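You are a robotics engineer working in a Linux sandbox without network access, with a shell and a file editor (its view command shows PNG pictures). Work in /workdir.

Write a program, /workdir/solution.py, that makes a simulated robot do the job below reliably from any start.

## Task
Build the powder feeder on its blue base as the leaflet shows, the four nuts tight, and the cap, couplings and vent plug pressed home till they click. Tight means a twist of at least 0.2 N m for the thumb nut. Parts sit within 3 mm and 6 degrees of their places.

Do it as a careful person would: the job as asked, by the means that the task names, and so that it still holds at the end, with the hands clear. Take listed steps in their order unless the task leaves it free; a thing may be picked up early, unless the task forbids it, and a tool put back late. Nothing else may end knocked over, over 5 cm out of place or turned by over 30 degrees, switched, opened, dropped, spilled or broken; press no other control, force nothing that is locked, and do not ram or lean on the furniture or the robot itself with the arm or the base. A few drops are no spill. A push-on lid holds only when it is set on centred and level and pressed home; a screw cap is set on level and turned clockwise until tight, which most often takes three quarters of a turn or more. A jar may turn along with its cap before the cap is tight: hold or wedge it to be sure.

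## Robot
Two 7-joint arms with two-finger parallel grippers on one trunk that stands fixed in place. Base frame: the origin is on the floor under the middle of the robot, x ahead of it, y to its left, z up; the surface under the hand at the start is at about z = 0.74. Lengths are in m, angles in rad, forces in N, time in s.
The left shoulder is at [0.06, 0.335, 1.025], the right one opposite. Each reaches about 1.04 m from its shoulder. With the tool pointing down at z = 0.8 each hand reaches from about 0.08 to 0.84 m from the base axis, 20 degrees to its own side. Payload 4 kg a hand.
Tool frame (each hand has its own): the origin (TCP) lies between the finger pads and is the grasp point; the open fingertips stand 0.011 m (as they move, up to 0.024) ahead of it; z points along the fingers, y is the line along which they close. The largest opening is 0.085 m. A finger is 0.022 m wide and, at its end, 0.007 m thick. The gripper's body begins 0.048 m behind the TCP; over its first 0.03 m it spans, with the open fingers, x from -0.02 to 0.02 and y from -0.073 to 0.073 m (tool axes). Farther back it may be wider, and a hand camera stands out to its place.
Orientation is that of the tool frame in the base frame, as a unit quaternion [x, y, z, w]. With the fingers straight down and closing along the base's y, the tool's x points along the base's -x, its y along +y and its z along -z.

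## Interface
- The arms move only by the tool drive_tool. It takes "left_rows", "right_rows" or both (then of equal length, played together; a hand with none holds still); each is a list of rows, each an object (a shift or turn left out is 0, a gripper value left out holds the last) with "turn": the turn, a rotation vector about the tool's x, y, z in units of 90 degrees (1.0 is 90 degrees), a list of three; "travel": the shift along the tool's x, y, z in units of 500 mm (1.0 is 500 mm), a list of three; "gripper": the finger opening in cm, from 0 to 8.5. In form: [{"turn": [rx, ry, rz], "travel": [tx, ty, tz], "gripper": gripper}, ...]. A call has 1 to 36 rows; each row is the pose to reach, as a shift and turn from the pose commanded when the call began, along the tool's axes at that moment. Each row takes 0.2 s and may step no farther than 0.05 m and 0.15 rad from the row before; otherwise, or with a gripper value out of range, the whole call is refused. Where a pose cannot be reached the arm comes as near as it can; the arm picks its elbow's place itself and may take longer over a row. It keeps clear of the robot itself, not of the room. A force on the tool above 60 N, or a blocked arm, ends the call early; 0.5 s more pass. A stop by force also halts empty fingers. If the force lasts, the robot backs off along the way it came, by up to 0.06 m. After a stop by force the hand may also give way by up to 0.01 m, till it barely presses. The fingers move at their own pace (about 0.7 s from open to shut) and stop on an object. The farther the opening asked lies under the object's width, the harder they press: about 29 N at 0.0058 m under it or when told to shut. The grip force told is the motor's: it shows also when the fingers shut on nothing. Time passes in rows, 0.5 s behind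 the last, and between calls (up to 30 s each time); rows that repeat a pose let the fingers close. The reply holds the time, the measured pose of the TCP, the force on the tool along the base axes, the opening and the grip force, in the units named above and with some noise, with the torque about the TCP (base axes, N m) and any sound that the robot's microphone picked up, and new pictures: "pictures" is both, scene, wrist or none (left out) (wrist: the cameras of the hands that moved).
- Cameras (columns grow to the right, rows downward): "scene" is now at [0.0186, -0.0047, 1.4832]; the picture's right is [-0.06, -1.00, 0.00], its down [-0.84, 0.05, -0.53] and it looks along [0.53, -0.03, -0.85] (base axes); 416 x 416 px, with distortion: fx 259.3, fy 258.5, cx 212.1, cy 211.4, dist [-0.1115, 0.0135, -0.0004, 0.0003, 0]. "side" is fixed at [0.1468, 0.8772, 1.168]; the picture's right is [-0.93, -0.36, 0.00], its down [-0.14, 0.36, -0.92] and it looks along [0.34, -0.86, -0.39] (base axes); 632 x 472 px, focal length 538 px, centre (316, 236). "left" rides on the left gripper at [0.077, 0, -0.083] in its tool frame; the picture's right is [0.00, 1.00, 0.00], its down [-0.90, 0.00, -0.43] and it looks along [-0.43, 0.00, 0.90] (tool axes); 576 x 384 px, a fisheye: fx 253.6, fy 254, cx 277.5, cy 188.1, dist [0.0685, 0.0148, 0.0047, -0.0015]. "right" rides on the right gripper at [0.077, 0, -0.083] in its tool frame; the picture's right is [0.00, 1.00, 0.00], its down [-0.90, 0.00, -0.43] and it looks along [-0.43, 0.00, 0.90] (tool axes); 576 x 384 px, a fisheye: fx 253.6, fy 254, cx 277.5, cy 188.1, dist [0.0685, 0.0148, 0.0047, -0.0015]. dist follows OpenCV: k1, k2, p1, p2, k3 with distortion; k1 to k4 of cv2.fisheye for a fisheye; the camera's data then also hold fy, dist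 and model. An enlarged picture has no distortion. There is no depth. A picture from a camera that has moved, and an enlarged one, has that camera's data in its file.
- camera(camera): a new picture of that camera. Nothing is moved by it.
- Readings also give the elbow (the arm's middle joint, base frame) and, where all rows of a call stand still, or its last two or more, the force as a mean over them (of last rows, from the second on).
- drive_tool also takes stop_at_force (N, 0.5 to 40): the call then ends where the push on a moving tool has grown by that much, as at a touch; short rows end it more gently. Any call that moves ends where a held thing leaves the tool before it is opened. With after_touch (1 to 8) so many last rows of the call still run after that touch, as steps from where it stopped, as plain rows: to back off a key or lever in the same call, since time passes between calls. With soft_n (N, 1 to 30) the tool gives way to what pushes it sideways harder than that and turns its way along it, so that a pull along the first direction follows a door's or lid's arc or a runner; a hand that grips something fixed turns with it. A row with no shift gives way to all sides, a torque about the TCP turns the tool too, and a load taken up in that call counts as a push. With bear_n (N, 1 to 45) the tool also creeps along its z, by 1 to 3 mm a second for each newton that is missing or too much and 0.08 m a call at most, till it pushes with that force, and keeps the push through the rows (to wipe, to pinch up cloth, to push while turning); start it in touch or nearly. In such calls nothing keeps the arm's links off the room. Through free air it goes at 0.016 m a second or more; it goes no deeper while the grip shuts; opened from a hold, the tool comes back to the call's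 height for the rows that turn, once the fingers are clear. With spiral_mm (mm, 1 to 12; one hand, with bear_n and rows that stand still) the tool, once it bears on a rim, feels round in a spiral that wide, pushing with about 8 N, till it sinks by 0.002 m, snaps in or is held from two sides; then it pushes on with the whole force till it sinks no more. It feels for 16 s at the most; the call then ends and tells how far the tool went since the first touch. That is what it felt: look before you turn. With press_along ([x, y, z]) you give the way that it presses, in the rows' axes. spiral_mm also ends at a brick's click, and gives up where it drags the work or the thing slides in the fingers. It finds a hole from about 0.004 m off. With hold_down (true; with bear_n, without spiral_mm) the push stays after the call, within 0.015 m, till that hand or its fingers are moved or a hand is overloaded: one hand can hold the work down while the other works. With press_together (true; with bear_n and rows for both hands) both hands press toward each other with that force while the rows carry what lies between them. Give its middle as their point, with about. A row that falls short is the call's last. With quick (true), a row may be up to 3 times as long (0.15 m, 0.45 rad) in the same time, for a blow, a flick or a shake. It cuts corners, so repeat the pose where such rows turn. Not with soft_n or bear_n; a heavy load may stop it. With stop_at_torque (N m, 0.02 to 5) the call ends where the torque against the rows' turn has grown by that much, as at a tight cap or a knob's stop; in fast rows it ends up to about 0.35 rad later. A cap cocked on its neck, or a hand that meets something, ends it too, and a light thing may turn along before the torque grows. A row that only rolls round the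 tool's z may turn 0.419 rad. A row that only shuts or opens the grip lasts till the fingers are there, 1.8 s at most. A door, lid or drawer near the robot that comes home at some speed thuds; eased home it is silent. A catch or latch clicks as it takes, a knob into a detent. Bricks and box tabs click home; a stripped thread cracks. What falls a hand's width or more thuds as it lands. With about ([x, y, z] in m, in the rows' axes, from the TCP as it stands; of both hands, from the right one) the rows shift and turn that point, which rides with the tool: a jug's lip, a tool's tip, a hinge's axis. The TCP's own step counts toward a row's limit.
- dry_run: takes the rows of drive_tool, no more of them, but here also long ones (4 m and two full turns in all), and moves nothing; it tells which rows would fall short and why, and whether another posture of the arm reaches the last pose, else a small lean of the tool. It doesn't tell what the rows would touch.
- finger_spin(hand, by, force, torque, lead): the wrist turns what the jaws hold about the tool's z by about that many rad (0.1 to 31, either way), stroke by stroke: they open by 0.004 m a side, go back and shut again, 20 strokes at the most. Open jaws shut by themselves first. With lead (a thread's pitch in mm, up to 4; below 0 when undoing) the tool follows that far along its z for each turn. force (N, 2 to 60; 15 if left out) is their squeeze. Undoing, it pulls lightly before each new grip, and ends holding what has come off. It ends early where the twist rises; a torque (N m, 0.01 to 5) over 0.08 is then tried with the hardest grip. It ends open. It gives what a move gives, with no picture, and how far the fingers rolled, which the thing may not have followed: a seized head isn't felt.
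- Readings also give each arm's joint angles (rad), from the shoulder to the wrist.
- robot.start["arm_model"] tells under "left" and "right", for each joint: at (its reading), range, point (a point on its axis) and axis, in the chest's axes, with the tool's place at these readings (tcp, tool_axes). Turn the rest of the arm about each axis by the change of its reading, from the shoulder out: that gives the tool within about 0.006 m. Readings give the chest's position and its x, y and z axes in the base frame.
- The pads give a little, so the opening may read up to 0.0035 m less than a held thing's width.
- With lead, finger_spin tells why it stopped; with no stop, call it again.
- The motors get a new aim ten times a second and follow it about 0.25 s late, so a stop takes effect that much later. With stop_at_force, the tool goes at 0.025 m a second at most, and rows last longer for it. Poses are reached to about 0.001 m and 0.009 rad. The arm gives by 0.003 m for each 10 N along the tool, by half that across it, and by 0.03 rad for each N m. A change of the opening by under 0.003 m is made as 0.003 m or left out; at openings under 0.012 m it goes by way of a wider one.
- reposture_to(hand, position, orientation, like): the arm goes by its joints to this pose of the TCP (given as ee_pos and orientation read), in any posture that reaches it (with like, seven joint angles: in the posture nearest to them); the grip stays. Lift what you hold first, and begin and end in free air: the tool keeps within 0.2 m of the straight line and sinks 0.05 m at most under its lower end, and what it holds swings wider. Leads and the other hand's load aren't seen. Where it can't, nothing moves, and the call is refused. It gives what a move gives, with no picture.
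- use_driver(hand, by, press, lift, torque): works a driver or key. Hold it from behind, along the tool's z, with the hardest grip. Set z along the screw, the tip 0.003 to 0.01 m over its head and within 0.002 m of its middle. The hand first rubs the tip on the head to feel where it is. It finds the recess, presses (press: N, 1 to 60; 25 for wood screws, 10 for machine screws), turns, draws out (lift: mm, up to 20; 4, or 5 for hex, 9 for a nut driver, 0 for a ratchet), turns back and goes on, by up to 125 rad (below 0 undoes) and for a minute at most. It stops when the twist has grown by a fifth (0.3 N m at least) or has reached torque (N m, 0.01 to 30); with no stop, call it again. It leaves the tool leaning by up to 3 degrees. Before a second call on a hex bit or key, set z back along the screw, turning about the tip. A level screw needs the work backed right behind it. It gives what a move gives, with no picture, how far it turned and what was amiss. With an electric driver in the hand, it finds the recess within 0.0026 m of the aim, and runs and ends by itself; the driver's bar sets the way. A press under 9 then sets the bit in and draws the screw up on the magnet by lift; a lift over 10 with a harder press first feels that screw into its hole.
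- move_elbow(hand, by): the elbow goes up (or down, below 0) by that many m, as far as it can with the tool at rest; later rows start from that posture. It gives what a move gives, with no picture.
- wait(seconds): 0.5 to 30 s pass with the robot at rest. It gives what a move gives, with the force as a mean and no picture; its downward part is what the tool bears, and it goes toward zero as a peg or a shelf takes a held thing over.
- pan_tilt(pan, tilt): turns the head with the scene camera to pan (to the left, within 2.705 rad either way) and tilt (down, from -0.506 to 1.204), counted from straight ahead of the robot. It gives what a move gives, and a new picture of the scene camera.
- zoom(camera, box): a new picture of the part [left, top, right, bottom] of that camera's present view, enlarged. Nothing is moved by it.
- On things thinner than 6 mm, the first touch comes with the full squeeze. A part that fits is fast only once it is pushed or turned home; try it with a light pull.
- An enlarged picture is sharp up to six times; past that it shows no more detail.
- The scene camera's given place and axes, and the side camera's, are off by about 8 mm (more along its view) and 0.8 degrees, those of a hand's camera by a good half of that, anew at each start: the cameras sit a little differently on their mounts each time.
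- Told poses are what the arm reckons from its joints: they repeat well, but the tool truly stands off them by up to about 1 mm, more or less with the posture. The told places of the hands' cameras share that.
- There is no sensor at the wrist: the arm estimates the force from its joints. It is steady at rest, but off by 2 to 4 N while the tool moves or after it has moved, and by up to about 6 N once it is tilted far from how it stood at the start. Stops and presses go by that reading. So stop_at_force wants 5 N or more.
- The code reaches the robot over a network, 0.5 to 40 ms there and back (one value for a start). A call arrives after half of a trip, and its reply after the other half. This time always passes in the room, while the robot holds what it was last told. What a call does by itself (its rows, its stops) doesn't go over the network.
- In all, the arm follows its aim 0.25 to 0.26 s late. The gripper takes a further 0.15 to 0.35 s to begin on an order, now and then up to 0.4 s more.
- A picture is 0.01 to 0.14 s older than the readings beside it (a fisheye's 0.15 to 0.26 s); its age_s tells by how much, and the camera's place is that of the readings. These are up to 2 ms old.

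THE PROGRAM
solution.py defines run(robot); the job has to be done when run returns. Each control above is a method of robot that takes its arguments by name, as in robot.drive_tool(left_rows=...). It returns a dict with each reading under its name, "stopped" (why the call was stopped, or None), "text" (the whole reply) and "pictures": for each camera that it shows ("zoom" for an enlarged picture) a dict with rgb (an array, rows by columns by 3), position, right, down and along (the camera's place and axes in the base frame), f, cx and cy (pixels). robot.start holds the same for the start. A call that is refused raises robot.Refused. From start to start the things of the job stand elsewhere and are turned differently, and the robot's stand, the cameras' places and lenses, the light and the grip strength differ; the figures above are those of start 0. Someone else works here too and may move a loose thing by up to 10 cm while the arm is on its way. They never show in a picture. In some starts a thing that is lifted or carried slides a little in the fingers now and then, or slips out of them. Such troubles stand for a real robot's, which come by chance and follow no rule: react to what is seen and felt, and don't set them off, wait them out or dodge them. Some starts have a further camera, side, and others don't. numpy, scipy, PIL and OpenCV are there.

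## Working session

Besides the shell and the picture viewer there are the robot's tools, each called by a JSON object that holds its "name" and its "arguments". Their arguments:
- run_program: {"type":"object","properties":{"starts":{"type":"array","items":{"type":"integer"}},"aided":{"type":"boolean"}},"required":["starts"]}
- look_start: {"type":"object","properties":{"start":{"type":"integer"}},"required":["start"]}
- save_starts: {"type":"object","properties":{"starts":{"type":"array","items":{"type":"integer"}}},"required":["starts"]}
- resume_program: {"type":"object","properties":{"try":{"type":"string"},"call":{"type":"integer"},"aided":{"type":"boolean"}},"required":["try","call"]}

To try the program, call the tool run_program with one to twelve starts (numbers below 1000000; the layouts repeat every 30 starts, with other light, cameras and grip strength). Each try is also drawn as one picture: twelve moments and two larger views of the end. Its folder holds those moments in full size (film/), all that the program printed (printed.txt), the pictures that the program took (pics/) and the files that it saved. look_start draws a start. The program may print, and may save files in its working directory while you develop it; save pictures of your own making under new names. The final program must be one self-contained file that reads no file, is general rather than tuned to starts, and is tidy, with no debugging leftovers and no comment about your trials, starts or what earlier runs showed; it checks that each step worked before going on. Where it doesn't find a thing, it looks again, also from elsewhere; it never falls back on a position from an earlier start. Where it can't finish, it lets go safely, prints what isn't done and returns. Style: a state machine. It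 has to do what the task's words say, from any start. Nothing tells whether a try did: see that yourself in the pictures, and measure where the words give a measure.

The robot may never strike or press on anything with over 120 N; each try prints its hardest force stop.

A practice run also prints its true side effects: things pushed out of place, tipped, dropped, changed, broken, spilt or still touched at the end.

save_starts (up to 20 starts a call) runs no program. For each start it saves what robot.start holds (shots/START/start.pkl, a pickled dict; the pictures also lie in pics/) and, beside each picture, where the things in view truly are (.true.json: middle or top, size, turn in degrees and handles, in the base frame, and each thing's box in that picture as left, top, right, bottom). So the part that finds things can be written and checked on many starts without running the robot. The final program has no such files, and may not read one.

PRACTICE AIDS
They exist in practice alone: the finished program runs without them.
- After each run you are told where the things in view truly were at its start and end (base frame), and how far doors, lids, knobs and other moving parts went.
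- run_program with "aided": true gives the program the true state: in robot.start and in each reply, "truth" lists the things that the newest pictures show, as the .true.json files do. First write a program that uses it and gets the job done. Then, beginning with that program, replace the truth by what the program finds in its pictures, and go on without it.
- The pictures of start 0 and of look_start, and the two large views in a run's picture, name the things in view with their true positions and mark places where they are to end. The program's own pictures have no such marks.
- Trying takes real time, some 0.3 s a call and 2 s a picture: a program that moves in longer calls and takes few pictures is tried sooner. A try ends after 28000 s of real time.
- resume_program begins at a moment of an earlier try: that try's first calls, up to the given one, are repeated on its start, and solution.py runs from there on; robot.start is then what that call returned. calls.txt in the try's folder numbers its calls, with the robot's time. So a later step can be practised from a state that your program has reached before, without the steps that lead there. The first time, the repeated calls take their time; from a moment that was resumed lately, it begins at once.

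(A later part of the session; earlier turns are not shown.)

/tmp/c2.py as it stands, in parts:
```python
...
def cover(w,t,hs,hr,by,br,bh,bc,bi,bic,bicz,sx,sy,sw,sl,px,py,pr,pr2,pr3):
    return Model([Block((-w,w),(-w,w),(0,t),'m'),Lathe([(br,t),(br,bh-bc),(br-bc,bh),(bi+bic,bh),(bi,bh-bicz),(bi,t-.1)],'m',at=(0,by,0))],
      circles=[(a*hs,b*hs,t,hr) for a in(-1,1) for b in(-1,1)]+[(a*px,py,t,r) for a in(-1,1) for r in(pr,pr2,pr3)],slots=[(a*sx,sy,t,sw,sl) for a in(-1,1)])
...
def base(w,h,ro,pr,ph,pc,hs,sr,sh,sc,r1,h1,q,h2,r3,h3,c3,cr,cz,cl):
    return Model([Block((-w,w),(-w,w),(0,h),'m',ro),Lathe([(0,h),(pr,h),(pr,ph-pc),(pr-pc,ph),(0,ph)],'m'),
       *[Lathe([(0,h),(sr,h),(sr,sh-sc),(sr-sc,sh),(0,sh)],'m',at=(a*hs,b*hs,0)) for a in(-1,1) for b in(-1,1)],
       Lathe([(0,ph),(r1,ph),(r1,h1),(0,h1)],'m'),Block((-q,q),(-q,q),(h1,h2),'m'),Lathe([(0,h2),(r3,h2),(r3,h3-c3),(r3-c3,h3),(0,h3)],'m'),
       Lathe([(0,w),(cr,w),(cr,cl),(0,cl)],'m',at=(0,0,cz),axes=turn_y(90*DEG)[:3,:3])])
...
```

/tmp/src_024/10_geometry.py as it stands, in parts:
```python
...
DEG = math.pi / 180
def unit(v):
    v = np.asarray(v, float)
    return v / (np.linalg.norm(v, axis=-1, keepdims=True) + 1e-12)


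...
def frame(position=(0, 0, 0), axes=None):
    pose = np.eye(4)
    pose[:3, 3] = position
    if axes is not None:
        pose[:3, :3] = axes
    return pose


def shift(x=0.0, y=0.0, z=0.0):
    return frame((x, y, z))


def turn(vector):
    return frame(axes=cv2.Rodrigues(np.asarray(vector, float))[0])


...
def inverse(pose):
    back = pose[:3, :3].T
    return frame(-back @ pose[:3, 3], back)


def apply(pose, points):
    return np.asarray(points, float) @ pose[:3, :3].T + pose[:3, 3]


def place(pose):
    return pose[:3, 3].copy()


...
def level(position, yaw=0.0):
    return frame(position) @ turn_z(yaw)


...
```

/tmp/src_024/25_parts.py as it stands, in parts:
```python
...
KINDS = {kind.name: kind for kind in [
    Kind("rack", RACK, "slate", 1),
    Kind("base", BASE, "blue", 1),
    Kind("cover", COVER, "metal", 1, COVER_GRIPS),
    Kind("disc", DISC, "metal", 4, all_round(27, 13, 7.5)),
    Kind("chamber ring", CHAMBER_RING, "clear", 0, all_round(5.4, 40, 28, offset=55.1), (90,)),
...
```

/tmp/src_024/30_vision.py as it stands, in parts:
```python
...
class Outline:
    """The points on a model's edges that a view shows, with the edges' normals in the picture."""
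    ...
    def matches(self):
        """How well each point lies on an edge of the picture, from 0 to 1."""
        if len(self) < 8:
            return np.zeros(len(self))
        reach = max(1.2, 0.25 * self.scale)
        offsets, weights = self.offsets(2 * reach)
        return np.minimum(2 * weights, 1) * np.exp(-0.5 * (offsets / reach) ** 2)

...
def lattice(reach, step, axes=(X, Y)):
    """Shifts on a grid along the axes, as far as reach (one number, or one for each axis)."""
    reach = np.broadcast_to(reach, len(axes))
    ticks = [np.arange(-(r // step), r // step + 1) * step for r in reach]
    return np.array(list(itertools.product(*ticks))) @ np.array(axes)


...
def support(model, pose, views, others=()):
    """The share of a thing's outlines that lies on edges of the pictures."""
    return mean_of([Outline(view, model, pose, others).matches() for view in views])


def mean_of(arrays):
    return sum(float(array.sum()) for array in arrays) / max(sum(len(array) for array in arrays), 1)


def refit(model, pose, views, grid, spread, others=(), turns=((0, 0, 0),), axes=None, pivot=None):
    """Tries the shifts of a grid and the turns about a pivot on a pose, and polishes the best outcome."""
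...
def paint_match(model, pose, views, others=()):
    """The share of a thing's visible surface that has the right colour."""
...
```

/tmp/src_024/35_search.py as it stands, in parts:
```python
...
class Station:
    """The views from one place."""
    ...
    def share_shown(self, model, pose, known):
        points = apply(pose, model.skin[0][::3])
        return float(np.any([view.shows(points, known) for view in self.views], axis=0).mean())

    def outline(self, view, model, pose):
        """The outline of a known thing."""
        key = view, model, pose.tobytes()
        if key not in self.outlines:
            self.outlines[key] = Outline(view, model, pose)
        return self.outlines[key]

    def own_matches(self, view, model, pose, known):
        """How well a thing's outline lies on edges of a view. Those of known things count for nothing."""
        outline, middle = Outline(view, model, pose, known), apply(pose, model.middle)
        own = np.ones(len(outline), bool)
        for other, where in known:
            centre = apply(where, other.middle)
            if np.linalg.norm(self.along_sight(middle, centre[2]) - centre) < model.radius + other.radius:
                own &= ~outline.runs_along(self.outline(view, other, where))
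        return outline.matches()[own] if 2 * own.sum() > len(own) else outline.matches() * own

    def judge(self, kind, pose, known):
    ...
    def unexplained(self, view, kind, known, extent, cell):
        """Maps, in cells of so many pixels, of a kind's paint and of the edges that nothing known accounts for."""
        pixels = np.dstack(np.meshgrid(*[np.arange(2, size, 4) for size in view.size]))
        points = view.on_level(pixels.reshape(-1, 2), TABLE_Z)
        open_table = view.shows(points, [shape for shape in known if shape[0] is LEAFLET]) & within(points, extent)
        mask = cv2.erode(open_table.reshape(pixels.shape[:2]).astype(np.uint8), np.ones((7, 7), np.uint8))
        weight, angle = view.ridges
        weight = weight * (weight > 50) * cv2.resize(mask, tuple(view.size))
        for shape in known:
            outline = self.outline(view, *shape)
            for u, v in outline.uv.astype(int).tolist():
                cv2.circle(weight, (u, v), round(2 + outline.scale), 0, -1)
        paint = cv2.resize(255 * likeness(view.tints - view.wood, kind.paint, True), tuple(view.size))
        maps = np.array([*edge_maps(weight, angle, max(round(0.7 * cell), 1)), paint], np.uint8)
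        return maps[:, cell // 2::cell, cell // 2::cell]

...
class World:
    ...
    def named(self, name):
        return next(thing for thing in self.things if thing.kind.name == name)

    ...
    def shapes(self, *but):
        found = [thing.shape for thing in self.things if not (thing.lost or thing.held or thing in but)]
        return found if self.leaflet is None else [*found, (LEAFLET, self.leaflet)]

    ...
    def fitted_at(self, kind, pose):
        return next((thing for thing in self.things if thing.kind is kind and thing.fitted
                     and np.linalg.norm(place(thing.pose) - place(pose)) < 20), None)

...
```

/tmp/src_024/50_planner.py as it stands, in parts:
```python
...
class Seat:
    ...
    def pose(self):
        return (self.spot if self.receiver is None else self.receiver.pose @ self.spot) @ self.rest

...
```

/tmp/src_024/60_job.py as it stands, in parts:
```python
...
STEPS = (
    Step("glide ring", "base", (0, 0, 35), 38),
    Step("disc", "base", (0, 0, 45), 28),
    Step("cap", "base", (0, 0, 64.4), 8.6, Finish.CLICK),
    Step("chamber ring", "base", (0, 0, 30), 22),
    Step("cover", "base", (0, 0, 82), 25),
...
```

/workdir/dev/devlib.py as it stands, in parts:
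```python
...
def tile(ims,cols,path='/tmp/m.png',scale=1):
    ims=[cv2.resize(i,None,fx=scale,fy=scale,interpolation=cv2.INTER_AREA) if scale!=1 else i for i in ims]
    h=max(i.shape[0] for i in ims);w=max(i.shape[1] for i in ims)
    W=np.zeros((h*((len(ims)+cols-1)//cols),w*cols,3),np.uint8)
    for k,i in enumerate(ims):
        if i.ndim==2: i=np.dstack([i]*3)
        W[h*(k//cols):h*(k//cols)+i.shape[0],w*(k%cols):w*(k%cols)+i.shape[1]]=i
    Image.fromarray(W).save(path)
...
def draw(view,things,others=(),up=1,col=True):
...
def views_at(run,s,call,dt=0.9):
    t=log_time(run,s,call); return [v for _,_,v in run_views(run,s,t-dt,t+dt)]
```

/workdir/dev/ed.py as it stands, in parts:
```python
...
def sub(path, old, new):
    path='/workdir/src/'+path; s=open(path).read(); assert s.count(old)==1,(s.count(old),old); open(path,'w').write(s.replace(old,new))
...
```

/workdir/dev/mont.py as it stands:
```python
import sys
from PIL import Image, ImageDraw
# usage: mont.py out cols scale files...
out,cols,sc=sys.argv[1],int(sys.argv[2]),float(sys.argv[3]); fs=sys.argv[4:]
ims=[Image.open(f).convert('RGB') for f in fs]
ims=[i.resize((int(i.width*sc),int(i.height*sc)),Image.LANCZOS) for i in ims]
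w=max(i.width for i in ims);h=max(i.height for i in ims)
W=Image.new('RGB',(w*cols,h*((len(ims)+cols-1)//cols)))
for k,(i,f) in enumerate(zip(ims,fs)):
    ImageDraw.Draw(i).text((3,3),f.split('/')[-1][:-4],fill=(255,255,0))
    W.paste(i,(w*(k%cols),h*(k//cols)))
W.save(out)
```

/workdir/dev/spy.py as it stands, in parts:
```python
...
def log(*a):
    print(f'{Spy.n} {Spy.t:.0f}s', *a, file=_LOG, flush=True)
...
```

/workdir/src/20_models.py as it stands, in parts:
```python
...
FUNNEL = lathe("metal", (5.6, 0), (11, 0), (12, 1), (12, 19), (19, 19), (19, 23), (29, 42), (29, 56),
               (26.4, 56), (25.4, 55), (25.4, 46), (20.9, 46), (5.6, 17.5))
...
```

```bash
cd /workdir; cat src/20_models.py; cat dev/ed.py; cat dev/lg.sh; cat dev/drops.py; ls dev
```

```text
# ---------------------------------------------------------------------------
# The feeder, its parts and the hand
# ---------------------------------------------------------------------------

TABLE_Z = 740.0
CORNERS = [(-54, -54), (54, 54), (54, -54), (-54, 54)]
STUD_TOP = 107.0


def lathe(paint, *profile, **options):
    return Model([Lathe(profile, paint, **options)])


CONNECTOR = lathe("black", (0, 70), (12.8, 70), (12.8, 106.3), (0, 106.3),
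                  at=(0, 0, 15.7), axes=turn_y(90 * DEG)[:3, :3])
BASE = Model([
    Block((-72, 72), (-72, 72), (0, 30), "blue", rounding=3.0),
    Lathe([(0, 30), (52, 30), (52, 33), (50, 35), (0, 35)], "metal"),
    Lathe([(0, 35), (7, 35), (7, 43), (0, 43)], "metal"),
    Block((-4.8, 4.8), (-4.8, 4.8), (43, 61.6), "metal"),
    Lathe([(0, 63), (3, 63), (3, 71.5), (2, 73), (0, 73)], "metal"),
    *CONNECTOR.solids,
    *[Lathe([(0, 30), (3.95, 30), (3.95, 106), (3, STUD_TOP), (0, STUD_TOP)], "metal", at=(x, y, 0))
      for x, y in CORNERS]])

RACK_TOP = 23.5
RACK = Model([Block((-55, 55), (-115, 115), (0, RACK_TOP), "slate")],
             circles=[(-32, -68, RACK_TOP, 4.3), (-32, -14, RACK_TOP, 4.3), (-32, 40, RACK_TOP, 4.3),
                      (22, 78, RACK_TOP, 12.4), (22, 14, RACK_TOP, 5.6)],
             slots=[(22, -38, RACK_TOP, 22, 16), (22, -92, RACK_TOP, 22, 16)])

LEAFLET_WIDTH, LEAFLET_LEAN = 415.0, 35 * DEG
LEAFLET = Model([Block((-3, 120), (-LEAFLET_WIDTH / 2 - 10, LEAFLET_WIDTH / 2 + 10), (-3, 307), "white")])

GLIDE_RING = lathe("white", (7.5, 0), (22, 0), (22, 9.3), (21.3, 10), (8.2, 10), (7.5, 9.3))
DISC = Model([Lathe([(0, 0), (46, 0), (46, 6), (13.5, 6), (13.5, 18.3), (12.8, 19), (0, 19)], "metal")],
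             circles=[(0, 0, 6, 33), (0, 0, 6, 39)], slots=[(0, 0, 19, 10.5, 10.5)])
CAP = lathe("red", (3, 0), (9, 0), (9, 12.9), (7.5, 14.4), (0, 14.4), (0, 10), (3, 10))
CHAMBER_RING = lathe("clear", (52.6, 0), (57.5, 0), (57.5, 52), (52.6, 52), clear=True)
COVER = Model([Block((-68, 68), (-68, 68), (0, 10), "metal"),
               Lathe([(12.4, 9.9), (20, 9.9), (20, 31.5), (19.5, 32), (13.9, 32), (12.4, 30.5)], "metal",
                     at=(0, 30, 0))],
              circles=[(x, y, 10, 4.6) for x, y in CORNERS]
              + [(x, -44, 10, r) for x in (-17, 17) for r in (4.3, 5.45, 10.8)],
              slots=[(x, -4, 10, 15.9, 21.9) for x in (-36, 36)])
NUT = lathe("brass", (4.3, 1), (5.2, 0), (10, 0), (10, 4), (13.8, 4), (13.8, 15), (4.3, 15))
FUNNEL = lathe("metal", (5.6, 0), (11, 0), (12, 1), (12, 19), (19, 19), (19, 23), (29, 42), (29, 56),
               (26.4, 56), (25.4, 55), (25.4, 46), (20.9, 46), (5.6, 17.5))
STIRRER = lathe("brass", (0, 0), (4.2, 0), (5.2, 1), (5.2, 16), (13, 28), (6, 36), (6, 72), (5, 73), (0, 73))
SIGHT_TUBE = lathe("clear", (21, 0), (25, 0), (25, 56), (21, 56), clear=True)
SIEVE = lathe("orange", (0, 0), (19.5, 0), (20.5, 1), (20.5, 10), (26, 10), (26, 19.5), (25.5, 20),
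              (18, 20), (17, 19), (17, 2), (0, 2))
LID = lathe("blue", (4.3, 0), (15.5, 0), (16.5, 1), (16.5, 8), (27.8, 8), (27.8, 19.2), (27, 20),
            (5.3, 20), (4.3, 19))
VENT_PLUG = lathe("black", (0, 0), (2.7, 0), (3.9, 1.8), (3.9, 9), (9, 9), (9, 20), (6, 23), (0, 23))


def shoe(paint):
    return Model([Block((-7.5, 7.5), (-10.5, 10.5), (0, 43), paint, rounding=0.8),
                  Block((-11, 11), (-14, 14), (41, 55), paint, rounding=1.2)])


def coupling(paint):
    return Model([Lathe([(0, 0), (2.8, 0), (3.9, 1.5), (3.9, 9), (0, 9)], "brass"),
                  Lathe([(0, 9), (8, 9), (8, 23.1), (7, 24.1), (6, 24.1), (6, 27.1), (7.45, 27.1),
                         (7.45, 30.1), (0, 30.1)], paint)])


PAD_LENGTH, PAD_WIDTH, PAD_THICKNESS, PAD_CORNER = 37.0, 22.0, 6.65, 4.5
WIDEST = 85.0
WRIST_BEHIND = 309.5


def fingertip(opening):
    """How far the fingertips stand ahead of the tool's origin."""
    return math.sqrt(57.15 ** 2 - (opening / 2 - 5.8) ** 2) - 32.8


@functools.lru_cache(maxsize=64)
def hand_model(opening):
    """The hand and wrist in the tool's frame; the first seven solids are the gripper."""
    tip, half = fingertip(opening), opening / 2

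    def pair(width, inner, outer, back, front):
        return [Block((-width / 2, width / 2), sorted((side * (half + inner), side * (half + outer))),
                      (tip - back, tip - front), "black") for side in (-1, 1)]

    return Model([*pair(PAD_WIDTH, 0, PAD_THICKNESS, PAD_LENGTH, 0),
                  *pair(16, PAD_THICKNESS, 13.5, 40, 6),
                  *pair(36, 0.5, 31, 60, 38),
                  Block((-20, 20), (-73, 73), (-95, min(tip - 54, -44)), "black"),
                  Block((63, 99), (-16, 16), (-114, -79), "black"),
                  Block((36, 70), (-8, 8), (-124, -100), "black"),
                  Block((-56, -30), (-20, 20), (-118, -78), "black"),
                  Block((30, 76), (-48, 48), (-162, -136), "white"),
                  Lathe([(0, -WRIST_BEHIND - 45), (50, -WRIST_BEHIND - 45), (50, -230), (39, -190),
                         (39, -92), (0, -92)], "white")])


@functools.lru_cache(maxsize=64)
def swept_hand(narrow, wide):
    """The room that the hand takes while its fingers move between two openings."""
    between_fingers = Block((-PAD_WIDTH / 2, PAD_WIDTH / 2), (-wide / 2, wide / 2), (-44, fingertip(narrow)), "black")
    return Model([*hand_model(wide).solids, between_fingers])


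def gripper(opening):
    return Model(hand_model(round(opening, 1)).solids[:7])


class PadEdges:
    """The edges of the two pads that the hand's camera sees best."""

    clear = True

    def __init__(self, opening):
        tip, x = fingertip(opening), PAD_WIDTH / 2
        back, front = tip - PAD_LENGTH, tip - PAD_CORNER - 0.5
        self.lines = []
        for side in (-1, 1):
            inner, outer = side * opening / 2, side * (opening / 2 + PAD_THICKNESS)
            self.lines += [((x, inner, back), (x, inner, front)), ((x, outer, back), (x, outer, front)),
                           ((x, inner, back), (x, outer, back)),
                           ((x - 1.1, inner, tip - 1.4), (x - 1.1, outer, tip - 1.4)),
                           ((-x, inner, back + 12), (-x, inner, front)),
                           ((5 - x, inner, tip), (x - 5, inner, tip))]

    def edges(self, eye, step):
        return [segment(np.array(a), np.array(b), step) for a, b in self.lines]
import re
def sub(path, old, new):
    path='/workdir/src/'+path; s=open(path).read(); assert s.count(old)==1,(s.count(old),old); open(path,'w').write(s.replace(old,new))
def method(path,name,new,indent='    '):
    path='/workdir/src/'+path; s=open(path).read()
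    m=list(re.finditer(rf'^{indent}def {name}\(.*?(?=^{indent}(def |@|# )|^\S|\Z)',s,re.S|re.M)); assert len(m)==1,(name,len(m)); m=m[0]
    tail=m[0][len(m[0].rstrip('\n')):]
    open(path,'w').write(s[:m.start()]+new.strip('\n')+tail+s[m.end():])
#!/bin/bash
# lg.sh run start pattern nlines [width]: condensed log
grep -A$4 -m1 -- "$3" /workdir/runs/$(printf %03d $1)_start$2/log.txt | grep -v "${NOT:- truth }" | grep -vE "${ALL:+NOMATCH}"'^[0-9]+ [0-9]+s   drive . n[0-9]+ +(\{.stop_at_force.: 10.0\} )?\[[^]]*\] F \[[^]]*\] w[0-9.]+ g[0-9]+ j \[[^]]*\] $' | grep -vE '^[0-9]+ [0-9]+s [A-Z]+ ' | sed -e "s/{'stop_at_force': 10.0}/sf/; s/the force on the tool changed by as much as was asked.*/FORCE/; s/ j \[[^]]*\]//; s/{'hand'[^}]*orientation[^}]*}//; s/  */ /g" | cut -c1-${5:-190}
# practice only: opens the fingers during carries, to test the recovery
P_DROP=0.45
class Dropper(Spy):
    row=None
    def drive_tool(s, **kw):
        f=Spy.__getattr__(s,'drive_tool'); key=next(k for k in kw if k.endswith('_rows')); rows=kw[key]
        if Dropper.row is None or not Dropper.job.holding() or len(rows)<5 or len(kw)>1: return f(**kw)
        k=min(Dropper.row,len(rows)-4); Dropper.row=None
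        rows=[dict(r) for r in rows[:k+4]]; rows[k]['gripper']=min(Dropper.width+12,85)/10
        r=f(**{key:rows}); log('DROP at row',k,1000*np.array(r[key[:-4]+'ee_pos']))
        s.robot.wait(seconds=1.0)
        return {**f(**{key:[{'gripper':0}]}),'stopped':'dropped'}
def prepare(job, start):
    Dropper.job=job; rng=np.random.default_rng(start); spy=Dropper(job.robot.robot); job.robot=spy
    for a in job.arms: a.robot=spy
    job.steps=[s for i,s in enumerate(STEPS) if s.part!='nut' or i in (5,6,7,8)]
    pick,finish=job.pick,job.finish; count={}
    def my_pick():
        Dropper.row=None; r=pick(); t=job.hop.thing
        if count.get(t,0)<(2 if t.kind.model.radius>45 else 1) and rng.random()<P_DROP:
            count[t]=count.get(t,0)+1; Dropper.row,Dropper.width=int(rng.integers(2,12)),job.hop.hold.width
        return r
    def my_screw():
        job.hop.thing.fitted=True; return State.RELEASE
    def my_finish():
        if not job.steps or job.holding() or not job.surveyed: return finish()
        w=job.world; gone=[t for t in w.missing() if t.kind.grips] or [t for t in w.things if t.kind.name==job.steps[0].part and t.loose][:1]
        log('!!! GAVE UP', job.steps[0].part, 'gone', [t.kind.name for t in gone]); print('GAVE UP',job.steps[0].part)
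        names={job.steps[0].part}
        if names & {'cover','chamber ring'} or any(t.fitted for t in gone): return finish()
        for t in gone:
            if t.lost: w.things.remove(t)
            if t.kind.name!='nut': names.add(t.kind.name)
        for s in job.steps:
            if s.receiver in names: names.add(s.part)
        job.steps=[s for s in job.steps if s.part not in names]
        job.setbacks=job.rounds=job.searches=0; job.shunned=[]
        return State.CHOOSE
    job.pick,job.screw,job.finish=my_pick,my_screw,my_finish
build.py
devlib.py
drops.py
droptab.py
ed.py
exp1.py
exp1_run.py
exp2_run.py
exp3_run.py
exp4_run.py
hooks.py
lg.sh
lib0.py
mont.py
mount0.pkl
nuts.py
ortho.py
probe.py
slips.sh
spy.py
stats.py
subsets.py
t_detect.py
t_plan.py
t_survey.py
t_tilted.py
t_tumble.py
worlds
```

```bash
cd /workdir; grep -n "funnel" runs/024_start72/log.txt | grep -E "inspect|found|SETBACK|DROP" | head -20 | cut -c1-200; cat dev/t_tilted.py | head -50
```

```text
51:117 112s  found funnel 0.78 [527.34 -33.53 772.5 ] lean 0 yaw -0
1127:976 1440s  inspect funnel score 0.75 [527.01 -33.74 744.92] z-axis[0. 0.] yaw 135.0 eye 193
1144:988 1459s !!! SETBACK ALIGN funnel the funnel slipped out of the fingers
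1150:995 1463s  found funnel 0.70 [393.32 142.59 857.62] lean 0 yaw 0
1155:998 1472s  inspect funnel score 0.25 [392.74 143.51 831.6 ] z-axis[0. 0.] yaw 135.0 eye 191
1156:998 1472s  inspect funnel score 0.25 [392.74 143.51 831.61] z-axis[0. 0.] yaw 135.0 eye 191
1157:998 1472s !!! SETBACK INSPECT funnel the funnel is not where it was
1163:1005 1477s  found funnel 0.69 [392.73 143.59 857.62] lean 0 yaw 135
1168:1008 1488s  inspect funnel score 0.29 [392.61 143.69 831.69] z-axis[0. 0.] yaw 135.0 eye 192
1169:1008 1488s  inspect funnel score 0.29 [392.61 143.69 831.69] z-axis[0. 0.] yaw 135.0 eye 192
1170:1008 1488s !!! SETBACK INSPECT funnel the funnel is not where it was
1177:1021 1502s  found funnel 0.73 [392.66 143.6  857.62] lean 0 yaw 135
1182:1024 1507s  inspect funnel score 0.25 [392.8  143.5  831.91] z-axis[0. 0.] yaw 135.0 eye 191
1183:1024 1507s  inspect funnel score 0.25 [392.8  143.51 831.93] z-axis[0. 0.] yaw 135.0 eye 191
1184:1024 1507s !!! SETBACK INSPECT funnel the funnel is not where it was
1236:1192 1754s !!! SETBACK SEARCH funnel not found: funnel
1246:1203 1769s  found funnel 0.69 [392.66 143.76 857.62] lean 0 yaw 135
1251:1206 1779s  inspect funnel score 0.38 [392.76 143.85 831.69] z-axis[0. 0.] yaw -45.0 eye 256
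1252:1206 1779s  inspect funnel score 0.38 [392.76 143.85 831.71] z-axis[0. 0.] yaw -45.0 eye 256
1253:1206 1779s !!! SETBACK INSPECT funnel the funnel is not where it was
"""offline: finds the tilted parts in logged views, then plans their way with the ideal robot"""
exec(open('/workdir/dev/t_plan.py').read().split('VERB=sys.argv')[0])
exec(open('/workdir/dev/t_tumble.py').read().split('if __name__')[0].split('\n',1)[1])
VERB=True
for i in map(int,sys.argv[1:]):
    s,n,name,p=CASES[i]; w=world_at(s,name); t0=time.time(); f=f'/tmp/tilt{i}.pkl'; th=w.named(name)
    if os.path.exists(f): th.pose=pickle.load(open(f,'rb')); th.lost=False
    else:
      for st in stations(s,n,60):
        w.find_missing([st],LIKELY,True)
        if not w.missing(): pickle.dump(th.pose,open(f,'wb')); break
    print('==',s,name,th.lost,th.middle,'lean %.0f'%(angle_between(th.pose[:3,2],Z)/DEG),'%.0fs'%(time.time()-t0),flush=True)
    if th.lost: continue
    JOB=J(Fake()); JOB.world=w; JOB.unchecked=[]; JOB.steps=[next(x for x in STEPS if x.part==name)]; t0=time.time()
    def survey():
        for a in JOB.arms: a.reposture(a.parked)
        JOB.surveyed=True; return State.CHOOSE
    JOB.survey=survey; JOB.run(); print('   cpu %.0f'%(time.time()-t0),flush=True)
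```

```bash
cd /workdir; cat dev/t_tumble.py | head -40; ls runs/024_start72/d_*_998_*; sed -n 1095,1160p runs/024_start72/log.txt | grep -E "verify|align|confirm" | cut -c1-170
```

```text
exec(open('/workdir/dev/devlib.py').read())
cv2.setNumThreads(1)
# start, call, kind, truth middle
CASES=[(61,246,'chamber ring',(524,125,802)),(65,959,'chamber ring',(529,151,792)),(71,698,'chamber ring',(429,4,790)),(64,244,'cover',(517,264,772)),(67,309,'cover',(331,35,804)),
 (70,449,'cover',(527,205,772)),(65,227,'disc',(526,276,766)),(68,2515,'lid',(732,-277,756)),(71,114,'glide ring',None),(62,953,'sight tube',(423,458,765)),(63,2503,'sight tube',(559,-226,765)),
 (69,1122,'stirrer',None),(68,1743,'green coupling',None)]
def world_at(s,name):
    P,ext,leaf=pickle.load(open(f'/workdir/runs/023_start{s}/world.pkl','rb')); w=World(); w.extent,w.leaflet=ext,leaf
    for i,t in enumerate(w.things):
        if P[i] is not None: t.pose,t.lost,t.eye=P[i],False,place(P[i])+400*Z
    for st in itertools.takewhile(lambda st: st.part!=name or st.only_ready,STEPS):
        if st.only_ready: continue
        seat=w.named(st.receiver).pose@frame(st.spot)@shift(z=7*(st.part=='nut'))
        if not w.fitted_at(KINDS[st.part],seat):
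            t=next(t for t in w.things if t.kind.name==st.part and not t.fitted); t.pose,t.fitted=seat,True
    w.named(name).lost=True
    return w
def stations(s,n,dt=60):
    t=log_time(23,s,n); return [st for st in stations_of([v for _,_,v in run_views(23,s,t,t+dt)]) if len(st.views)==4]
if __name__=='__main__':
  ims=[]
  for i in map(int,sys.argv[1:]):
    s,n,name,p=CASES[i]; w=world_at(s,name); kind=KINDS[name]; st=stations(s,n,30)[0]
    S=Search([st],w.shapes(),w.table); t0=time.time()
    _settle=st.settle; L=[]
    def settle(*a):
        t1=time.time(); f=_settle(*a); L.append((f,time.time()-t1)); return f
    st.settle=settle
    F=st.tumble(kind,S.known,w.extent); print(s,name,'%.1fs (settle %.1f)'%(time.time()-t0,sum(t for _,t in L)),np.array([f.score for f,_ in L]))
    for f in F: print('   -> %.2f'%f.score,f.middle,'lean %.0f'%(angle_between(f.pose[:3,2],Z)/DEG),'truth',p,'sup %.2f paint %.2f shown %.2f'%(support(kind.model,f.pose,V:=st.views_of(f.middle,kind.model.radius),S.known),paint_match(kind.model,f.pose,V,S.known),st.share_shown(kind.model,f.pose,S.known)),flush=True)
    F=F or [f for f,_ in L]
    if F:
        f=best_find(F); v=min(st.views,key=lambda v:np.abs(v.project(f.middle)-288).max())
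        ims.append(label(draw(v,[(kind.model,f.pose)],S.known),f'{s} {name} {f.score:.2f}'))
  tile(ims,4,path=f'/tmp/m{sys.argv[1]}.png',scale=0.8)
runs/024_start72/d_0124_998_inspect_funnel.jpg
runs/024_start72/d_0125_998_inspect_funnel.jpg
944 1395s  confirm vent plug sup 0.93 [585.41 173.24 749.01] z-axis[-14.93 -55.32] yaw 74.8 eye 162 pts 303
957 1415s  align rack sup 0.88 [ 505.44 -111.72  740.01] z-axis[0. 0.] yaw -0.1 eye 207 pts 446
966 1425s  confirm rack sup 0.87 [ 505.38 -111.67  740.04] z-axis[0. 0.] yaw -0.1 eye 184 pts 253
979 1443s  confirm funnel sup 0.71 [527.08 -33.68 744.9 ] z-axis[0. 0.] yaw 135.0 eye 192 pts 917
```

```bash
cd /workdir; cat > /tmp/f1.py <<'EOF'
exec(open('/workdir/dev/devlib.py').read())
def world_at(run,s,name):
    P,ext,leaf=pickle.load(open(f'/workdir/runs/{run:03d}_start{s}/world.pkl','rb')); w=World(); w.extent,w.leaflet=ext,leaf
    for i,t in enumerate(w.things):
        if P[i] is not None: t.pose,t.lost,t.eye=P[i],False,place(P[i])+400*Z
    for st in itertools.takewhile(lambda st: st.part!=name or st.only_ready,STEPS):
        if st.only_ready: continue
        seat=w.named(st.receiver).pose@frame(st.spot)@shift(z=7*(st.part=='nut'))
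        if not w.fitted_at(KINDS[st.part],seat):
            t=next(t for t in w.things if t.kind.name==st.part and not t.fitted); t.pose,t.fitted=seat,True
    w.named(name).lost=True
    return w
if __name__=='__main__':
    w=world_at(24,72,'funnel'); V=views_at(24,72,998); pose=level((392.74,143.51,831.6)); known=w.shapes()
    st=Station(V[:1]); v=V[0]
    print(place(w.cover.pose), inverse(w.cover.pose)@pose)
    for k in (known,[]):
        o=Outline(v,FUNNEL,pose,k)
        print(st.judge(KINDS['funnel'],pose,k).score,'shown',st.share_shown(FUNNEL,pose,k),'paint',paint_match(FUNNEL,pose,[v],k),'sup',support(FUNNEL,pose,[v],k),'own',mean_of([st.own_matches(v,FUNNEL,pose,k)]),len(o),len(st.own_matches(v,FUNNEL,pose,k)))
    tile([draw(v,[(FUNNEL,pose)],known),draw(v,[w.cover.shape,w.named('chamber ring').shape,w.base.shape,w.named('disc').shape])],2)
EOF
python /tmp/f1.py
```

```text
[386.43 153.58 821.13] [[  0.92   0.4    0.     1.77]
 [ -0.4    0.92   0.   -11.75]
 [  0.     0.     1.    10.47]
 [  0.     0.     0.     1.  ]]
0.25443212730679826 shown 1.0 paint 0.814361348226395 sup 0.734072014643952 own 0.25443212730679826 915 915
0.734072014643952 shown 1.0 paint 0.814361348226395 sup 0.734072014643952 own 0.734072014643952 915 915
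```

View /tmp/m.png

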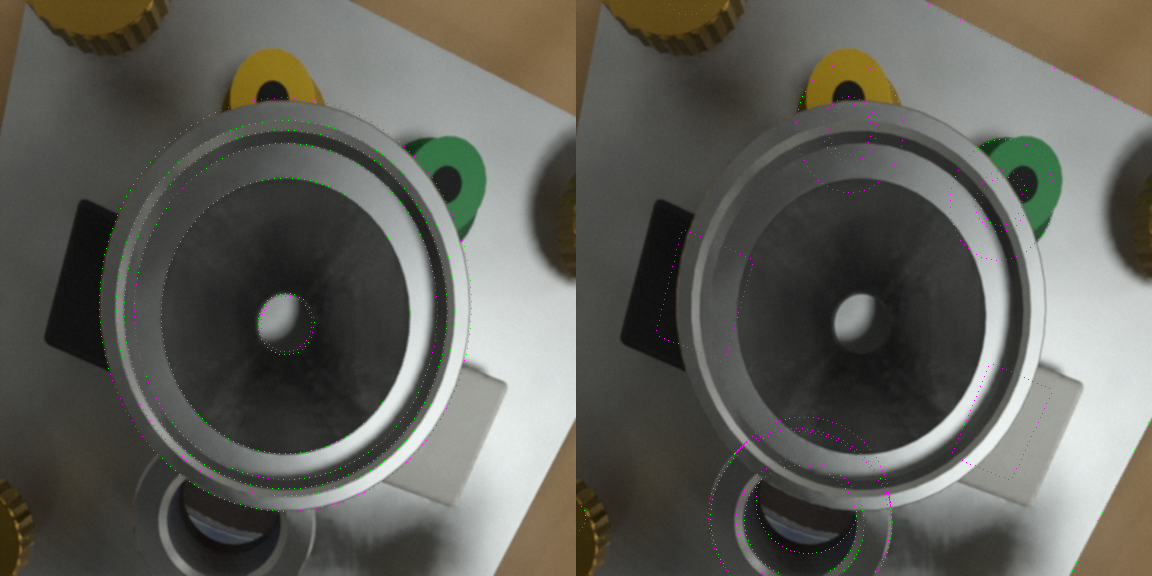

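```bash
cd /workdir; cat > /tmp/e1.py <<'EOF'
exec(open('/workdir/dev/ed.py').read())
sub('35_search.py','''    def outline(self, view, model, pose):
        """The outline of a known thing."""
        key = view, model, pose.tobytes()
        if key not in self.outlines:
            self.outlines[key] = Outline(view, model, pose)''','''    def outline(self, view, model, pose, known):
        """The outline of one of the known things."""
        key = view, model, pose.tobytes()
        if key not in self.outlines:
            self.outlines[key] = Outline(view, model, pose, known)''')
sub('35_search.py','self.outline(view, other, where))','self.outline(view, other, where, known))')
sub('35_search.py','outline = self.outline(view, *shape)','outline = self.outline(view, *shape, known)')
EOF
python /tmp/e1.py; python /tmp/f1.py; grep -n "nut" runs/024_start75/log.txt | grep -E "inspect|found|SETBACK|DROP|confirm" | sed -n 1,60p | cut -c1-170
```

```text
[386.43 153.58 821.13] [[  0.92   0.4    0.     1.77]
 [ -0.4    0.92   0.   -11.75]
 [  0.     0.     1.    10.47]
 [  0.     0.     0.     1.  ]]
0.7284003546882316 shown 1.0 paint 0.814361348226395 sup 0.734072014643952 own 0.7284003546882316 915 886
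0.734072014643952 shown 1.0 paint 0.814361348226395 sup 0.734072014643952 own 0.734072014643952 915 915
56:108 106s  found nut 0.83 [325.25  52.24 747.5 ] lean 0 yaw 0
57:108 106s  found nut 0.82 [383.45  55.7  747.5 ] lean 0 yaw 0
58:108 106s  found nut 0.75 [ 508.86 -381.82  747.5 ] lean 0 yaw -0
59:108 106s  found nut 0.74 [ 274.36 -396.42  747.5 ] lean 0 yaw 0
306:293 371s  inspect nut score 0.93 [383.09  56.01 741.31] z-axis[0. 0.] yaw 165.0 eye 235
309:296 375s  confirm nut sup 0.80 [383.08  55.86 740.24] z-axis[0. 0.] yaw 165.0 eye 152 pts 385
322:304 385s !!! SETBACK ALIGN nut the nut slipped out of the fingers
329:308 389s  inspect nut score 0.90 [324.63  52.11 740.82] z-axis[0. 0.] yaw 75.0 eye 172
332:311 392s  confirm nut sup 0.77 [324.65  52.12 740.26] z-axis[0. 0.] yaw 75.0 eye 152 pts 386
346:319 402s !!! SETBACK ALIGN nut the nut slipped out of the fingers
353:323 408s  inspect nut score 0.85 [ 508.22 -381.69  740.68] z-axis[0. 0.] yaw 15.0 eye 173
356:326 411s  confirm nut sup 0.80 [ 508.25 -381.65  739.95] z-axis[0. 0.] yaw 15.0 eye 152 pts 386
384:350 441s  inspect nut score 0.82 [ 274.66 -396.9   740.47] z-axis[0. 0.] yaw 165.0 eye 171
387:353 444s  confirm nut sup 0.73 [ 274.47 -396.77  740.03] z-axis[0. 0.] yaw 165.0 eye 145 pts 391
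402:362 457s !!! SETBACK ALIGN nut the nut slipped out of the fingers
409:370 466s  found nut 0.82 [399.74  51.59 747.5 ] lean 0 yaw -0
410:370 466s  found nut 0.68 [332.65  35.44 747.5 ] lean 0 yaw 0
416:380 492s !!! SETBACK SEARCH nut the left arm does not reach its goal
425:386 508s  inspect nut score 0.94 [332.01  35.8  740.78] z-axis[0. 0.] yaw -105.0 eye 172
428:389 510s  confirm nut sup 0.78 [331.96  35.85 739.94] z-axis[0. 0.] yaw -105.0 eye 153 pts 386
443:398 522s !!! SETBACK ALIGN nut the nut slipped out of the fingers
450:402 530s  inspect nut score 0.92 [399.43  52.22 741.93] z-axis[0. 0.] yaw 165.0 eye 236
453:405 534s  confirm nut sup 0.83 [399.41  51.9  739.81] z-axis[0. 0.] yaw 165.0 eye 153 pts 382
469:414 548s !!! SETBACK ALIGN nut the nut slipped out of the fingers
475:421 554s  found nut 0.69 [312.31  47.12 753.78] lean 90 yaw -24
478:428 573s  found nut 0.56 [478.38 -21.27 839.42] lean 0 yaw 0
483:432 587s !!! SETBACK SEARCH nut the left arm does not reach its goal
490:436 592s  inspect nut score 0.62 [480.01 -22.25 831.48] z-axis[0. 0.] yaw 165.0 eye 174
491:436 592s  inspect nut score 0.71 [480.1  -22.42 829.81] z-axis[0. 0.] yaw 165.0 eye 175
494:439 595s  confirm nut sup 0.78 [480.17 -22.32 827.96] z-axis[0. 0.] yaw 165.0 eye 158 pts 290
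537:465 658s  inspect nut score 0.44 [304.57  49.04 753.5 ] z-axis[ 53.53 -20.44] yaw 158.9 eye 162
538:465 658s  inspect nut score 0.44 [304.18  49.28 755.91] z-axis[ 53.49 -20.49] yaw 159.0 eye 160
543:468 666s  inspect nut score 0.57 [322.02  42.82 753.49] z-axis[-53.53  20.43] yaw -19.7 eye 171
544:468 666s  inspect nut score 0.58 [322.16  42.78 753.31] z-axis[-53.54  20.4 ] yaw -20.7 eye 171
547:471 670s  confirm nut sup 0.87 [321.8   42.55 753.37] z-axis[-53.45  20.62] yaw -20.7 eye 148 pts 398
587:494 716s  inspect nut score 0.91 [562.2  205.61 740.44] z-axis[0. 0.] yaw 150.0 eye 171
590:497 718s  confirm nut sup 0.82 [562.27 205.68 740.07] z-axis[0. 0.] yaw 150.0 eye 156 pts 382
633:522 745s !!! SETBACK SEARCH nut the left arm does not reach its goal
642:527 749s !!! SETBACK SEARCH nut the left arm does not reach its goal
651:532 753s !!! SETBACK SEARCH nut the left arm does not reach its goal
660:537 757s !!! SETBACK SEARCH nut the left arm does not reach its goal
669:542 760s !!! SETBACK SEARCH nut the left arm does not reach its goal
678:547 764s !!! SETBACK SEARCH nut the left arm does not reach its goal
687:552 768s !!! SETBACK SEARCH nut the left arm does not reach its goal
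696:557 772s !!! SETBACK SEARCH nut the left arm does not reach its goal
705:562 775s !!! SETBACK SEARCH nut the left arm does not reach its goal
714:567 779s !!! SETBACK SEARCH nut the left arm does not reach its goal
723:572 783s !!! SETBACK SEARCH nut the left arm does not reach its goal
732:577 787s !!! SETBACK SEARCH nut the left arm does not reach its goal
```

```bash
cd /workdir; cat > /tmp/f2.py <<'EOF'
exec(open('/workdir/dev/devlib.py').read())
import re
cv2.setNumThreads(1)
def events(run,s,names):
    L=open(f'/workdir/runs/{run:03d}_start{s}/log.txt').read().split('\n'); last=None
    for l in L:
        m=re.match(r'(\d+) (\d+)s  inspect (.*) score',l)
        if m: last=int(m[1]),m[3]
        m=re.match(r'(\d+) (\d+)s  confirm (.*) sup ([0-9.]+) \[(.*?)\] z-axis\[(.*?)\] yaw (\S+)',l)
        if m and last and last[1]==m[3] and m[3] in names:
            if np.abs(np.array(m[6].split(),float)).max()<1: yield last[0],int(m[1]),m[3],np.array(m[5].split(),float),float(m[7])
            last=None
def ev(model,pose,views):
    return sum(float(Outline(v,model,pose).matches().sum()) for v in views)/max(sum(len(Outline(v,model,pose)) for v in views),1)**.5
for a in sys.argv[2:]:
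    run,s=map(int,a.split(':'))
    for n0,n1,name,p,yaw in events(run,s,sys.argv[1].split(',')):
        V0,V1=views_at(run,s,n0)[:1],views_at(run,s,n1)[:1]; V=V0+V1
        if len(V)<2: continue
        model=KINDS[name].model; pose=level(p,yaw*DEG); mid=apply(pose,model.middle)
        sight=unit(mid-V0[0].eye); out=[]
        for q in (pose,frame(mid)@turn(pose[:3,0]*math.pi)@frame(-mid)@pose):
            q=refit(model,q,V,lattice(7,0.6,[sight]),(2,2,2,0,0,0))
            out+=[support(model,q,V),ev(model,q,V),ev(model,q,V1),apply(q,model.corners)[:,2].min()]
        print(run,s,n1,name,np.array(out),'ratio %.2f %.2f %.2f'%(out[4]/out[0],out[5]/out[1],out[6]/out[2]),flush=True)
EOF
python /tmp/f2.py nut 24:75 24:77 24:79 23:60 24:72 24:73 24:74 24:76 24:78 2>&1 | tail -70
```

```text
24 75 296 nut [  0.86  20.39  17.43 740.21   0.5   15.86  12.68 744.38] ratio 0.58 0.78 0.73
24 75 311 nut [  0.85  21.63  16.52 740.19   0.51  17.19  12.85 744.23] ratio 0.60 0.79 0.78
24 75 326 nut [  0.85  21.57  17.32 739.93   0.48  16.13  12.29 743.96] ratio 0.56 0.75 0.71
24 75 353 nut [  0.8   22.    17.88 740.19   0.36  12.45  10.39 745.63] ratio 0.44 0.57 0.58
24 75 389 nut [  0.88  22.4   17.09 740.     0.51  17.17  12.7  744.09] ratio 0.58 0.77 0.74
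24 75 405 nut [  0.83  19.67  17.65 739.76   0.49  15.34  13.63 743.76] ratio 0.59 0.78 0.77
24 75 439 nut [  0.76  19.09  15.11 827.86   0.81  27.05  20.79 831.71] ratio 1.07 1.42 1.38
24 75 497 nut [  0.86  21.86  17.1  740.03   0.5   16.73  12.05 743.95] ratio 0.58 0.77 0.70
24 77 447 nut [  0.78  18.71  16.87 740.09   0.47  14.94  10.04 743.94] ratio 0.60 0.80 0.60
24 77 474 nut [  0.85  21.12  16.69 740.11   0.52  17.12  13.3  744.14] ratio 0.61 0.81 0.80
24 77 502 nut [  0.9   22.66  17.63 739.77   0.49  16.49  11.98 743.79] ratio 0.55 0.73 0.68
24 77 518 nut [  0.87  22.09  16.86 740.05   0.49  16.3   11.5  744.08] ratio 0.56 0.74 0.68
24 77 574 nut [  0.81  19.84  15.37 737.05   0.74  24.14  23.35 739.93] ratio 0.92 1.22 1.52
24 77 596 nut [  0.67  16.54  11.88 736.09   0.63  20.47  13.93 740.05] ratio 0.93 1.24 1.17
24 79 444 nut [  0.91  22.95  17.51 740.68   0.51  17.06  12.46 744.68] ratio 0.56 0.74 0.71
24 79 471 nut [  0.86  21.68  17.68 740.73   0.48  16.17  12.19 744.76] ratio 0.56 0.75 0.69
24 79 498 nut [  0.88  21.41  17.56 740.43   0.48  15.66  12.08 744.42] ratio 0.55 0.73 0.69
24 79 515 nut [  0.89  21.17  17.94 739.75   0.5   15.85  13.   743.73] ratio 0.56 0.75 0.72
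24 79 538 nut [  0.79  19.32  15.16 736.41   0.82  26.31  20.86 740.22] ratio 1.03 1.36 1.38
24 72 414 nut [  0.82  20.67  16.84 739.76   0.47  15.47  12.   743.79] ratio 0.57 0.75 0.71
24 72 430 nut [  0.83  20.91  17.35 739.71   0.5   16.55  13.51 743.73] ratio 0.60 0.79 0.78
24 72 458 nut [  0.92  23.22  17.85 740.07   0.51  17.18  12.44 744.07] ratio 0.56 0.74 0.70
24 72 488 nut [  0.85  20.76  17.05 739.82   0.49  15.75  11.72 743.82] ratio 0.57 0.76 0.69
24 72 551 nut [  0.86  21.7   16.7  740.08   0.48  16.25  11.47 744.03] ratio 0.56 0.75 0.69
24 72 574 nut [  0.9   22.35  17.71 739.67   0.5   16.59  12.54 743.71] ratio 0.56 0.74 0.71
24 73 580 nut [  0.91  22.67  17.18 739.81   0.58  19.1   14.32 743.81] ratio 0.64 0.84 0.83
24 73 595 nut [  0.78  19.57  13.11 739.92   0.53  17.62  12.52 743.85] ratio 0.68 0.90 0.95
24 73 612 nut [  0.84  21.29  18.13 739.41   0.48  16.11  12.83 743.45] ratio 0.57 0.76 0.71
24 73 639 nut [  0.86  21.67  17.98 739.43   0.49  16.5   12.76 743.5 ] ratio 0.57 0.76 0.71
24 73 672 nut [  0.83  20.75  17.08 739.4    0.55  18.19  14.8  743.4 ] ratio 0.66 0.88 0.87
24 73 691 nut [  0.87  20.41  16.29 739.27   0.51  16.02  12.39 743.28] ratio 0.59 0.78 0.76
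24 73 725 nut [  0.88  21.79  17.15 738.72   0.58  18.95  14.94 742.72] ratio 0.66 0.87 0.87
24 74 242 nut [  0.9   22.67  17.42 740.71   0.52  17.43  12.91 744.71] ratio 0.58 0.77 0.74
24 74 270 nut [  0.87  21.42  18.34 739.52   0.5   16.37  13.19 743.57] ratio 0.58 0.76 0.72
24 74 286 nut [  0.38   9.57   0.37 739.59   0.23   7.82   0.39 743.52] ratio 0.61 0.82 1.03
24 74 297 nut [  0.89  22.47  17.71 739.3    0.5   16.86  12.37 743.27] ratio 0.57 0.75 0.70
24 74 388 nut [  0.74  18.72  15.69 756.75   0.79  26.28  21.09 760.3 ] ratio 1.06 1.40 1.34
24 74 416 nut [  0.89  22.65  18.21 739.83   0.5   16.99  12.39 743.76] ratio 0.56 0.75 0.68
24 76 336 nut [  0.88  21.25  17.25 739.81   0.56  17.96  14.48 743.79] ratio 0.64 0.85 0.84
24 76 363 nut [  0.88  22.02  17.69 740.27   0.52  17.27  12.44 744.27] ratio 0.59 0.78 0.70
24 76 379 nut [  0.81  20.08  16.87 739.59   0.51  16.92  12.6  743.6 ] ratio 0.64 0.84 0.75
24 76 396 nut [  0.82  20.36  17.26 741.78   0.26   8.51   7.14 746.  ] ratio 0.31 0.42 0.41
24 76 601 nut [  0.85  21.18  17.51 740.17   0.5   16.49  12.37 744.14] ratio 0.59 0.78 0.71
24 76 661 nut [  0.82  20.57  15.98 739.68   0.49  16.39  12.14 743.67] ratio 0.60 0.80 0.76
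24 78 1057 nut [  0.87  21.97  16.77 740.86   0.52  17.29  12.86 744.86] ratio 0.59 0.79 0.77
24 78 1084 nut [  0.85  21.04  16.87 740.48   0.48  16.03  11.81 744.46] ratio 0.57 0.76 0.70
24 78 1111 nut [  0.88  21.95  16.97 740.3    0.49  16.24  11.93 744.33] ratio 0.56 0.74 0.70
24 78 1127 nut [  0.87  22.88  16.64 740.84   0.49  17.08  12.27 744.82] ratio 0.56 0.75 0.74
24 78 1148 nut [  0.83  20.11  16.28 740.82   0.47  15.18  11.62 744.88] ratio 0.57 0.75 0.71
24 78 1180 nut [  0.89  22.2   17.18 740.54   0.51  16.78  12.24 744.59] ratio 0.57 0.76 0.71
```

```bash
cd /workdir; python /tmp/f2.py "cap,lid,sieve,funnel,white shoe,black shoe,green coupling,yellow coupling,vent plug" 24:72 24:73 24:74 24:76 24:78 24:79 24:81 24:83 2>&1 > /tmp/f2.txt; python - <<'EOF'
import re,collections
D=collections.defaultdict(list)
for l in open('/tmp/f2.txt'):
    m=re.match(r'(\d+) (\d+) (\d+) (.*) \[.*ratio (\S+) (\S+)',l)
    if m: D[m[4]].append((float(m[6]),m[2],m[3]))
for k,v in D.items(): print(k,len(v),sorted(v,reverse=True)[:4])
EOF
```

```text
cap 11 [(0.78, '79', '295'), (0.77, '79', '248'), (0.77, '72', '238'), (0.73, '81', '253')]
black shoe 12 [(0.41, '79', '647'), (0.38, '73', '797'), (0.37, '83', '499'), (0.36, '81', '548')]
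white shoe 12 [(0.35, '78', '1236'), (0.35, '76', '1097'), (0.33, '78', '1258'), (0.28, '73', '877')]
yellow coupling 10 [(0.68, '78', '1359'), (0.67, '74', '554'), (0.66, '81', '1238'), (0.66, '72', '721')]
green coupling 7 [(0.66, '78', '1448'), (0.65, '76', '1280'), (0.64, '72', '890'), (0.63, '83', '721')]
funnel 7 [(0.44, '76', '1344'), (0.28, '74', '773'), (0.27, '78', '1594'), (0.26, '79', '974')]
sieve 12 [(0.78, '76', '1513'), (0.73, '83', '1055'), (0.46, '78', '1679'), (0.41, '76', '1429')]
lid 9 [(1.15, '79', '1483'), (0.59, '76', '1595'), (0.54, '74', '1364'), (0.52, '81', '2154')]
vent plug 10 [(1.45, '83', '786'), (1.35, '78', '1543'), (1.1, '74', '720'), (0.74, '73', '2538')]
```

```bash
cd /workdir; grep -E "^(79 1483|83 786|78 1543|74 720) " <(sed 's/^24 //' /tmp/f2.txt); for x in 79:1483 83:786 78:1543 74:720; do grep -E "^${x#*:} .*confirm" runs/024_start${x%:*}/log.txt; done; python dev/mont.py /tmp/m.png 4 0.5 runs/024_start79/d_*_1483_confirm* runs/024_start83/d_*_786_confirm* runs/024_start78/d_*_1543_confirm* runs/024_start74/d_*_720_confirm*
```

```text
74 720 vent plug [  0.29   6.44   7.15 758.36   0.3    7.08   8.29 768.19] ratio 1.03 1.10 1.16
78 1543 vent plug [  0.06   1.38   1.12 763.02   0.07   1.87   1.24 764.92] ratio 1.20 1.35 1.10
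79 1483 lid [  0.11   3.5    3.3  757.54   0.12   4.03   4.01 758.51] ratio 1.07 1.15 1.21
83 786 vent plug [  0.08   1.62   1.62 762.79   0.09   2.35   1.81 760.79] ratio 1.20 1.45 1.12
1483 2359s  confirm lid sup 0.71 [ 289.33 -231.68  760.46] z-axis[ 0.47 -0.76] yaw -126.0 eye 145 pts 546
786 1237s  confirm vent plug sup 0.90 [ 437.3  -102.73  762.63] z-axis[0.02 0.07] yaw -51.0 eye 142 pts 373
1543 3067s  confirm vent plug sup 0.83 [ 528.47 -239.66  762.89] z-axis[0.26 0.33] yaw 135.0 eye 149 pts 357
720 1096s  confirm vent plug sup 0.91 [ 544.25 -109.96  762.56] z-axis[-0.02  0.03] yaw -42.0 eye 139 pts 380
```

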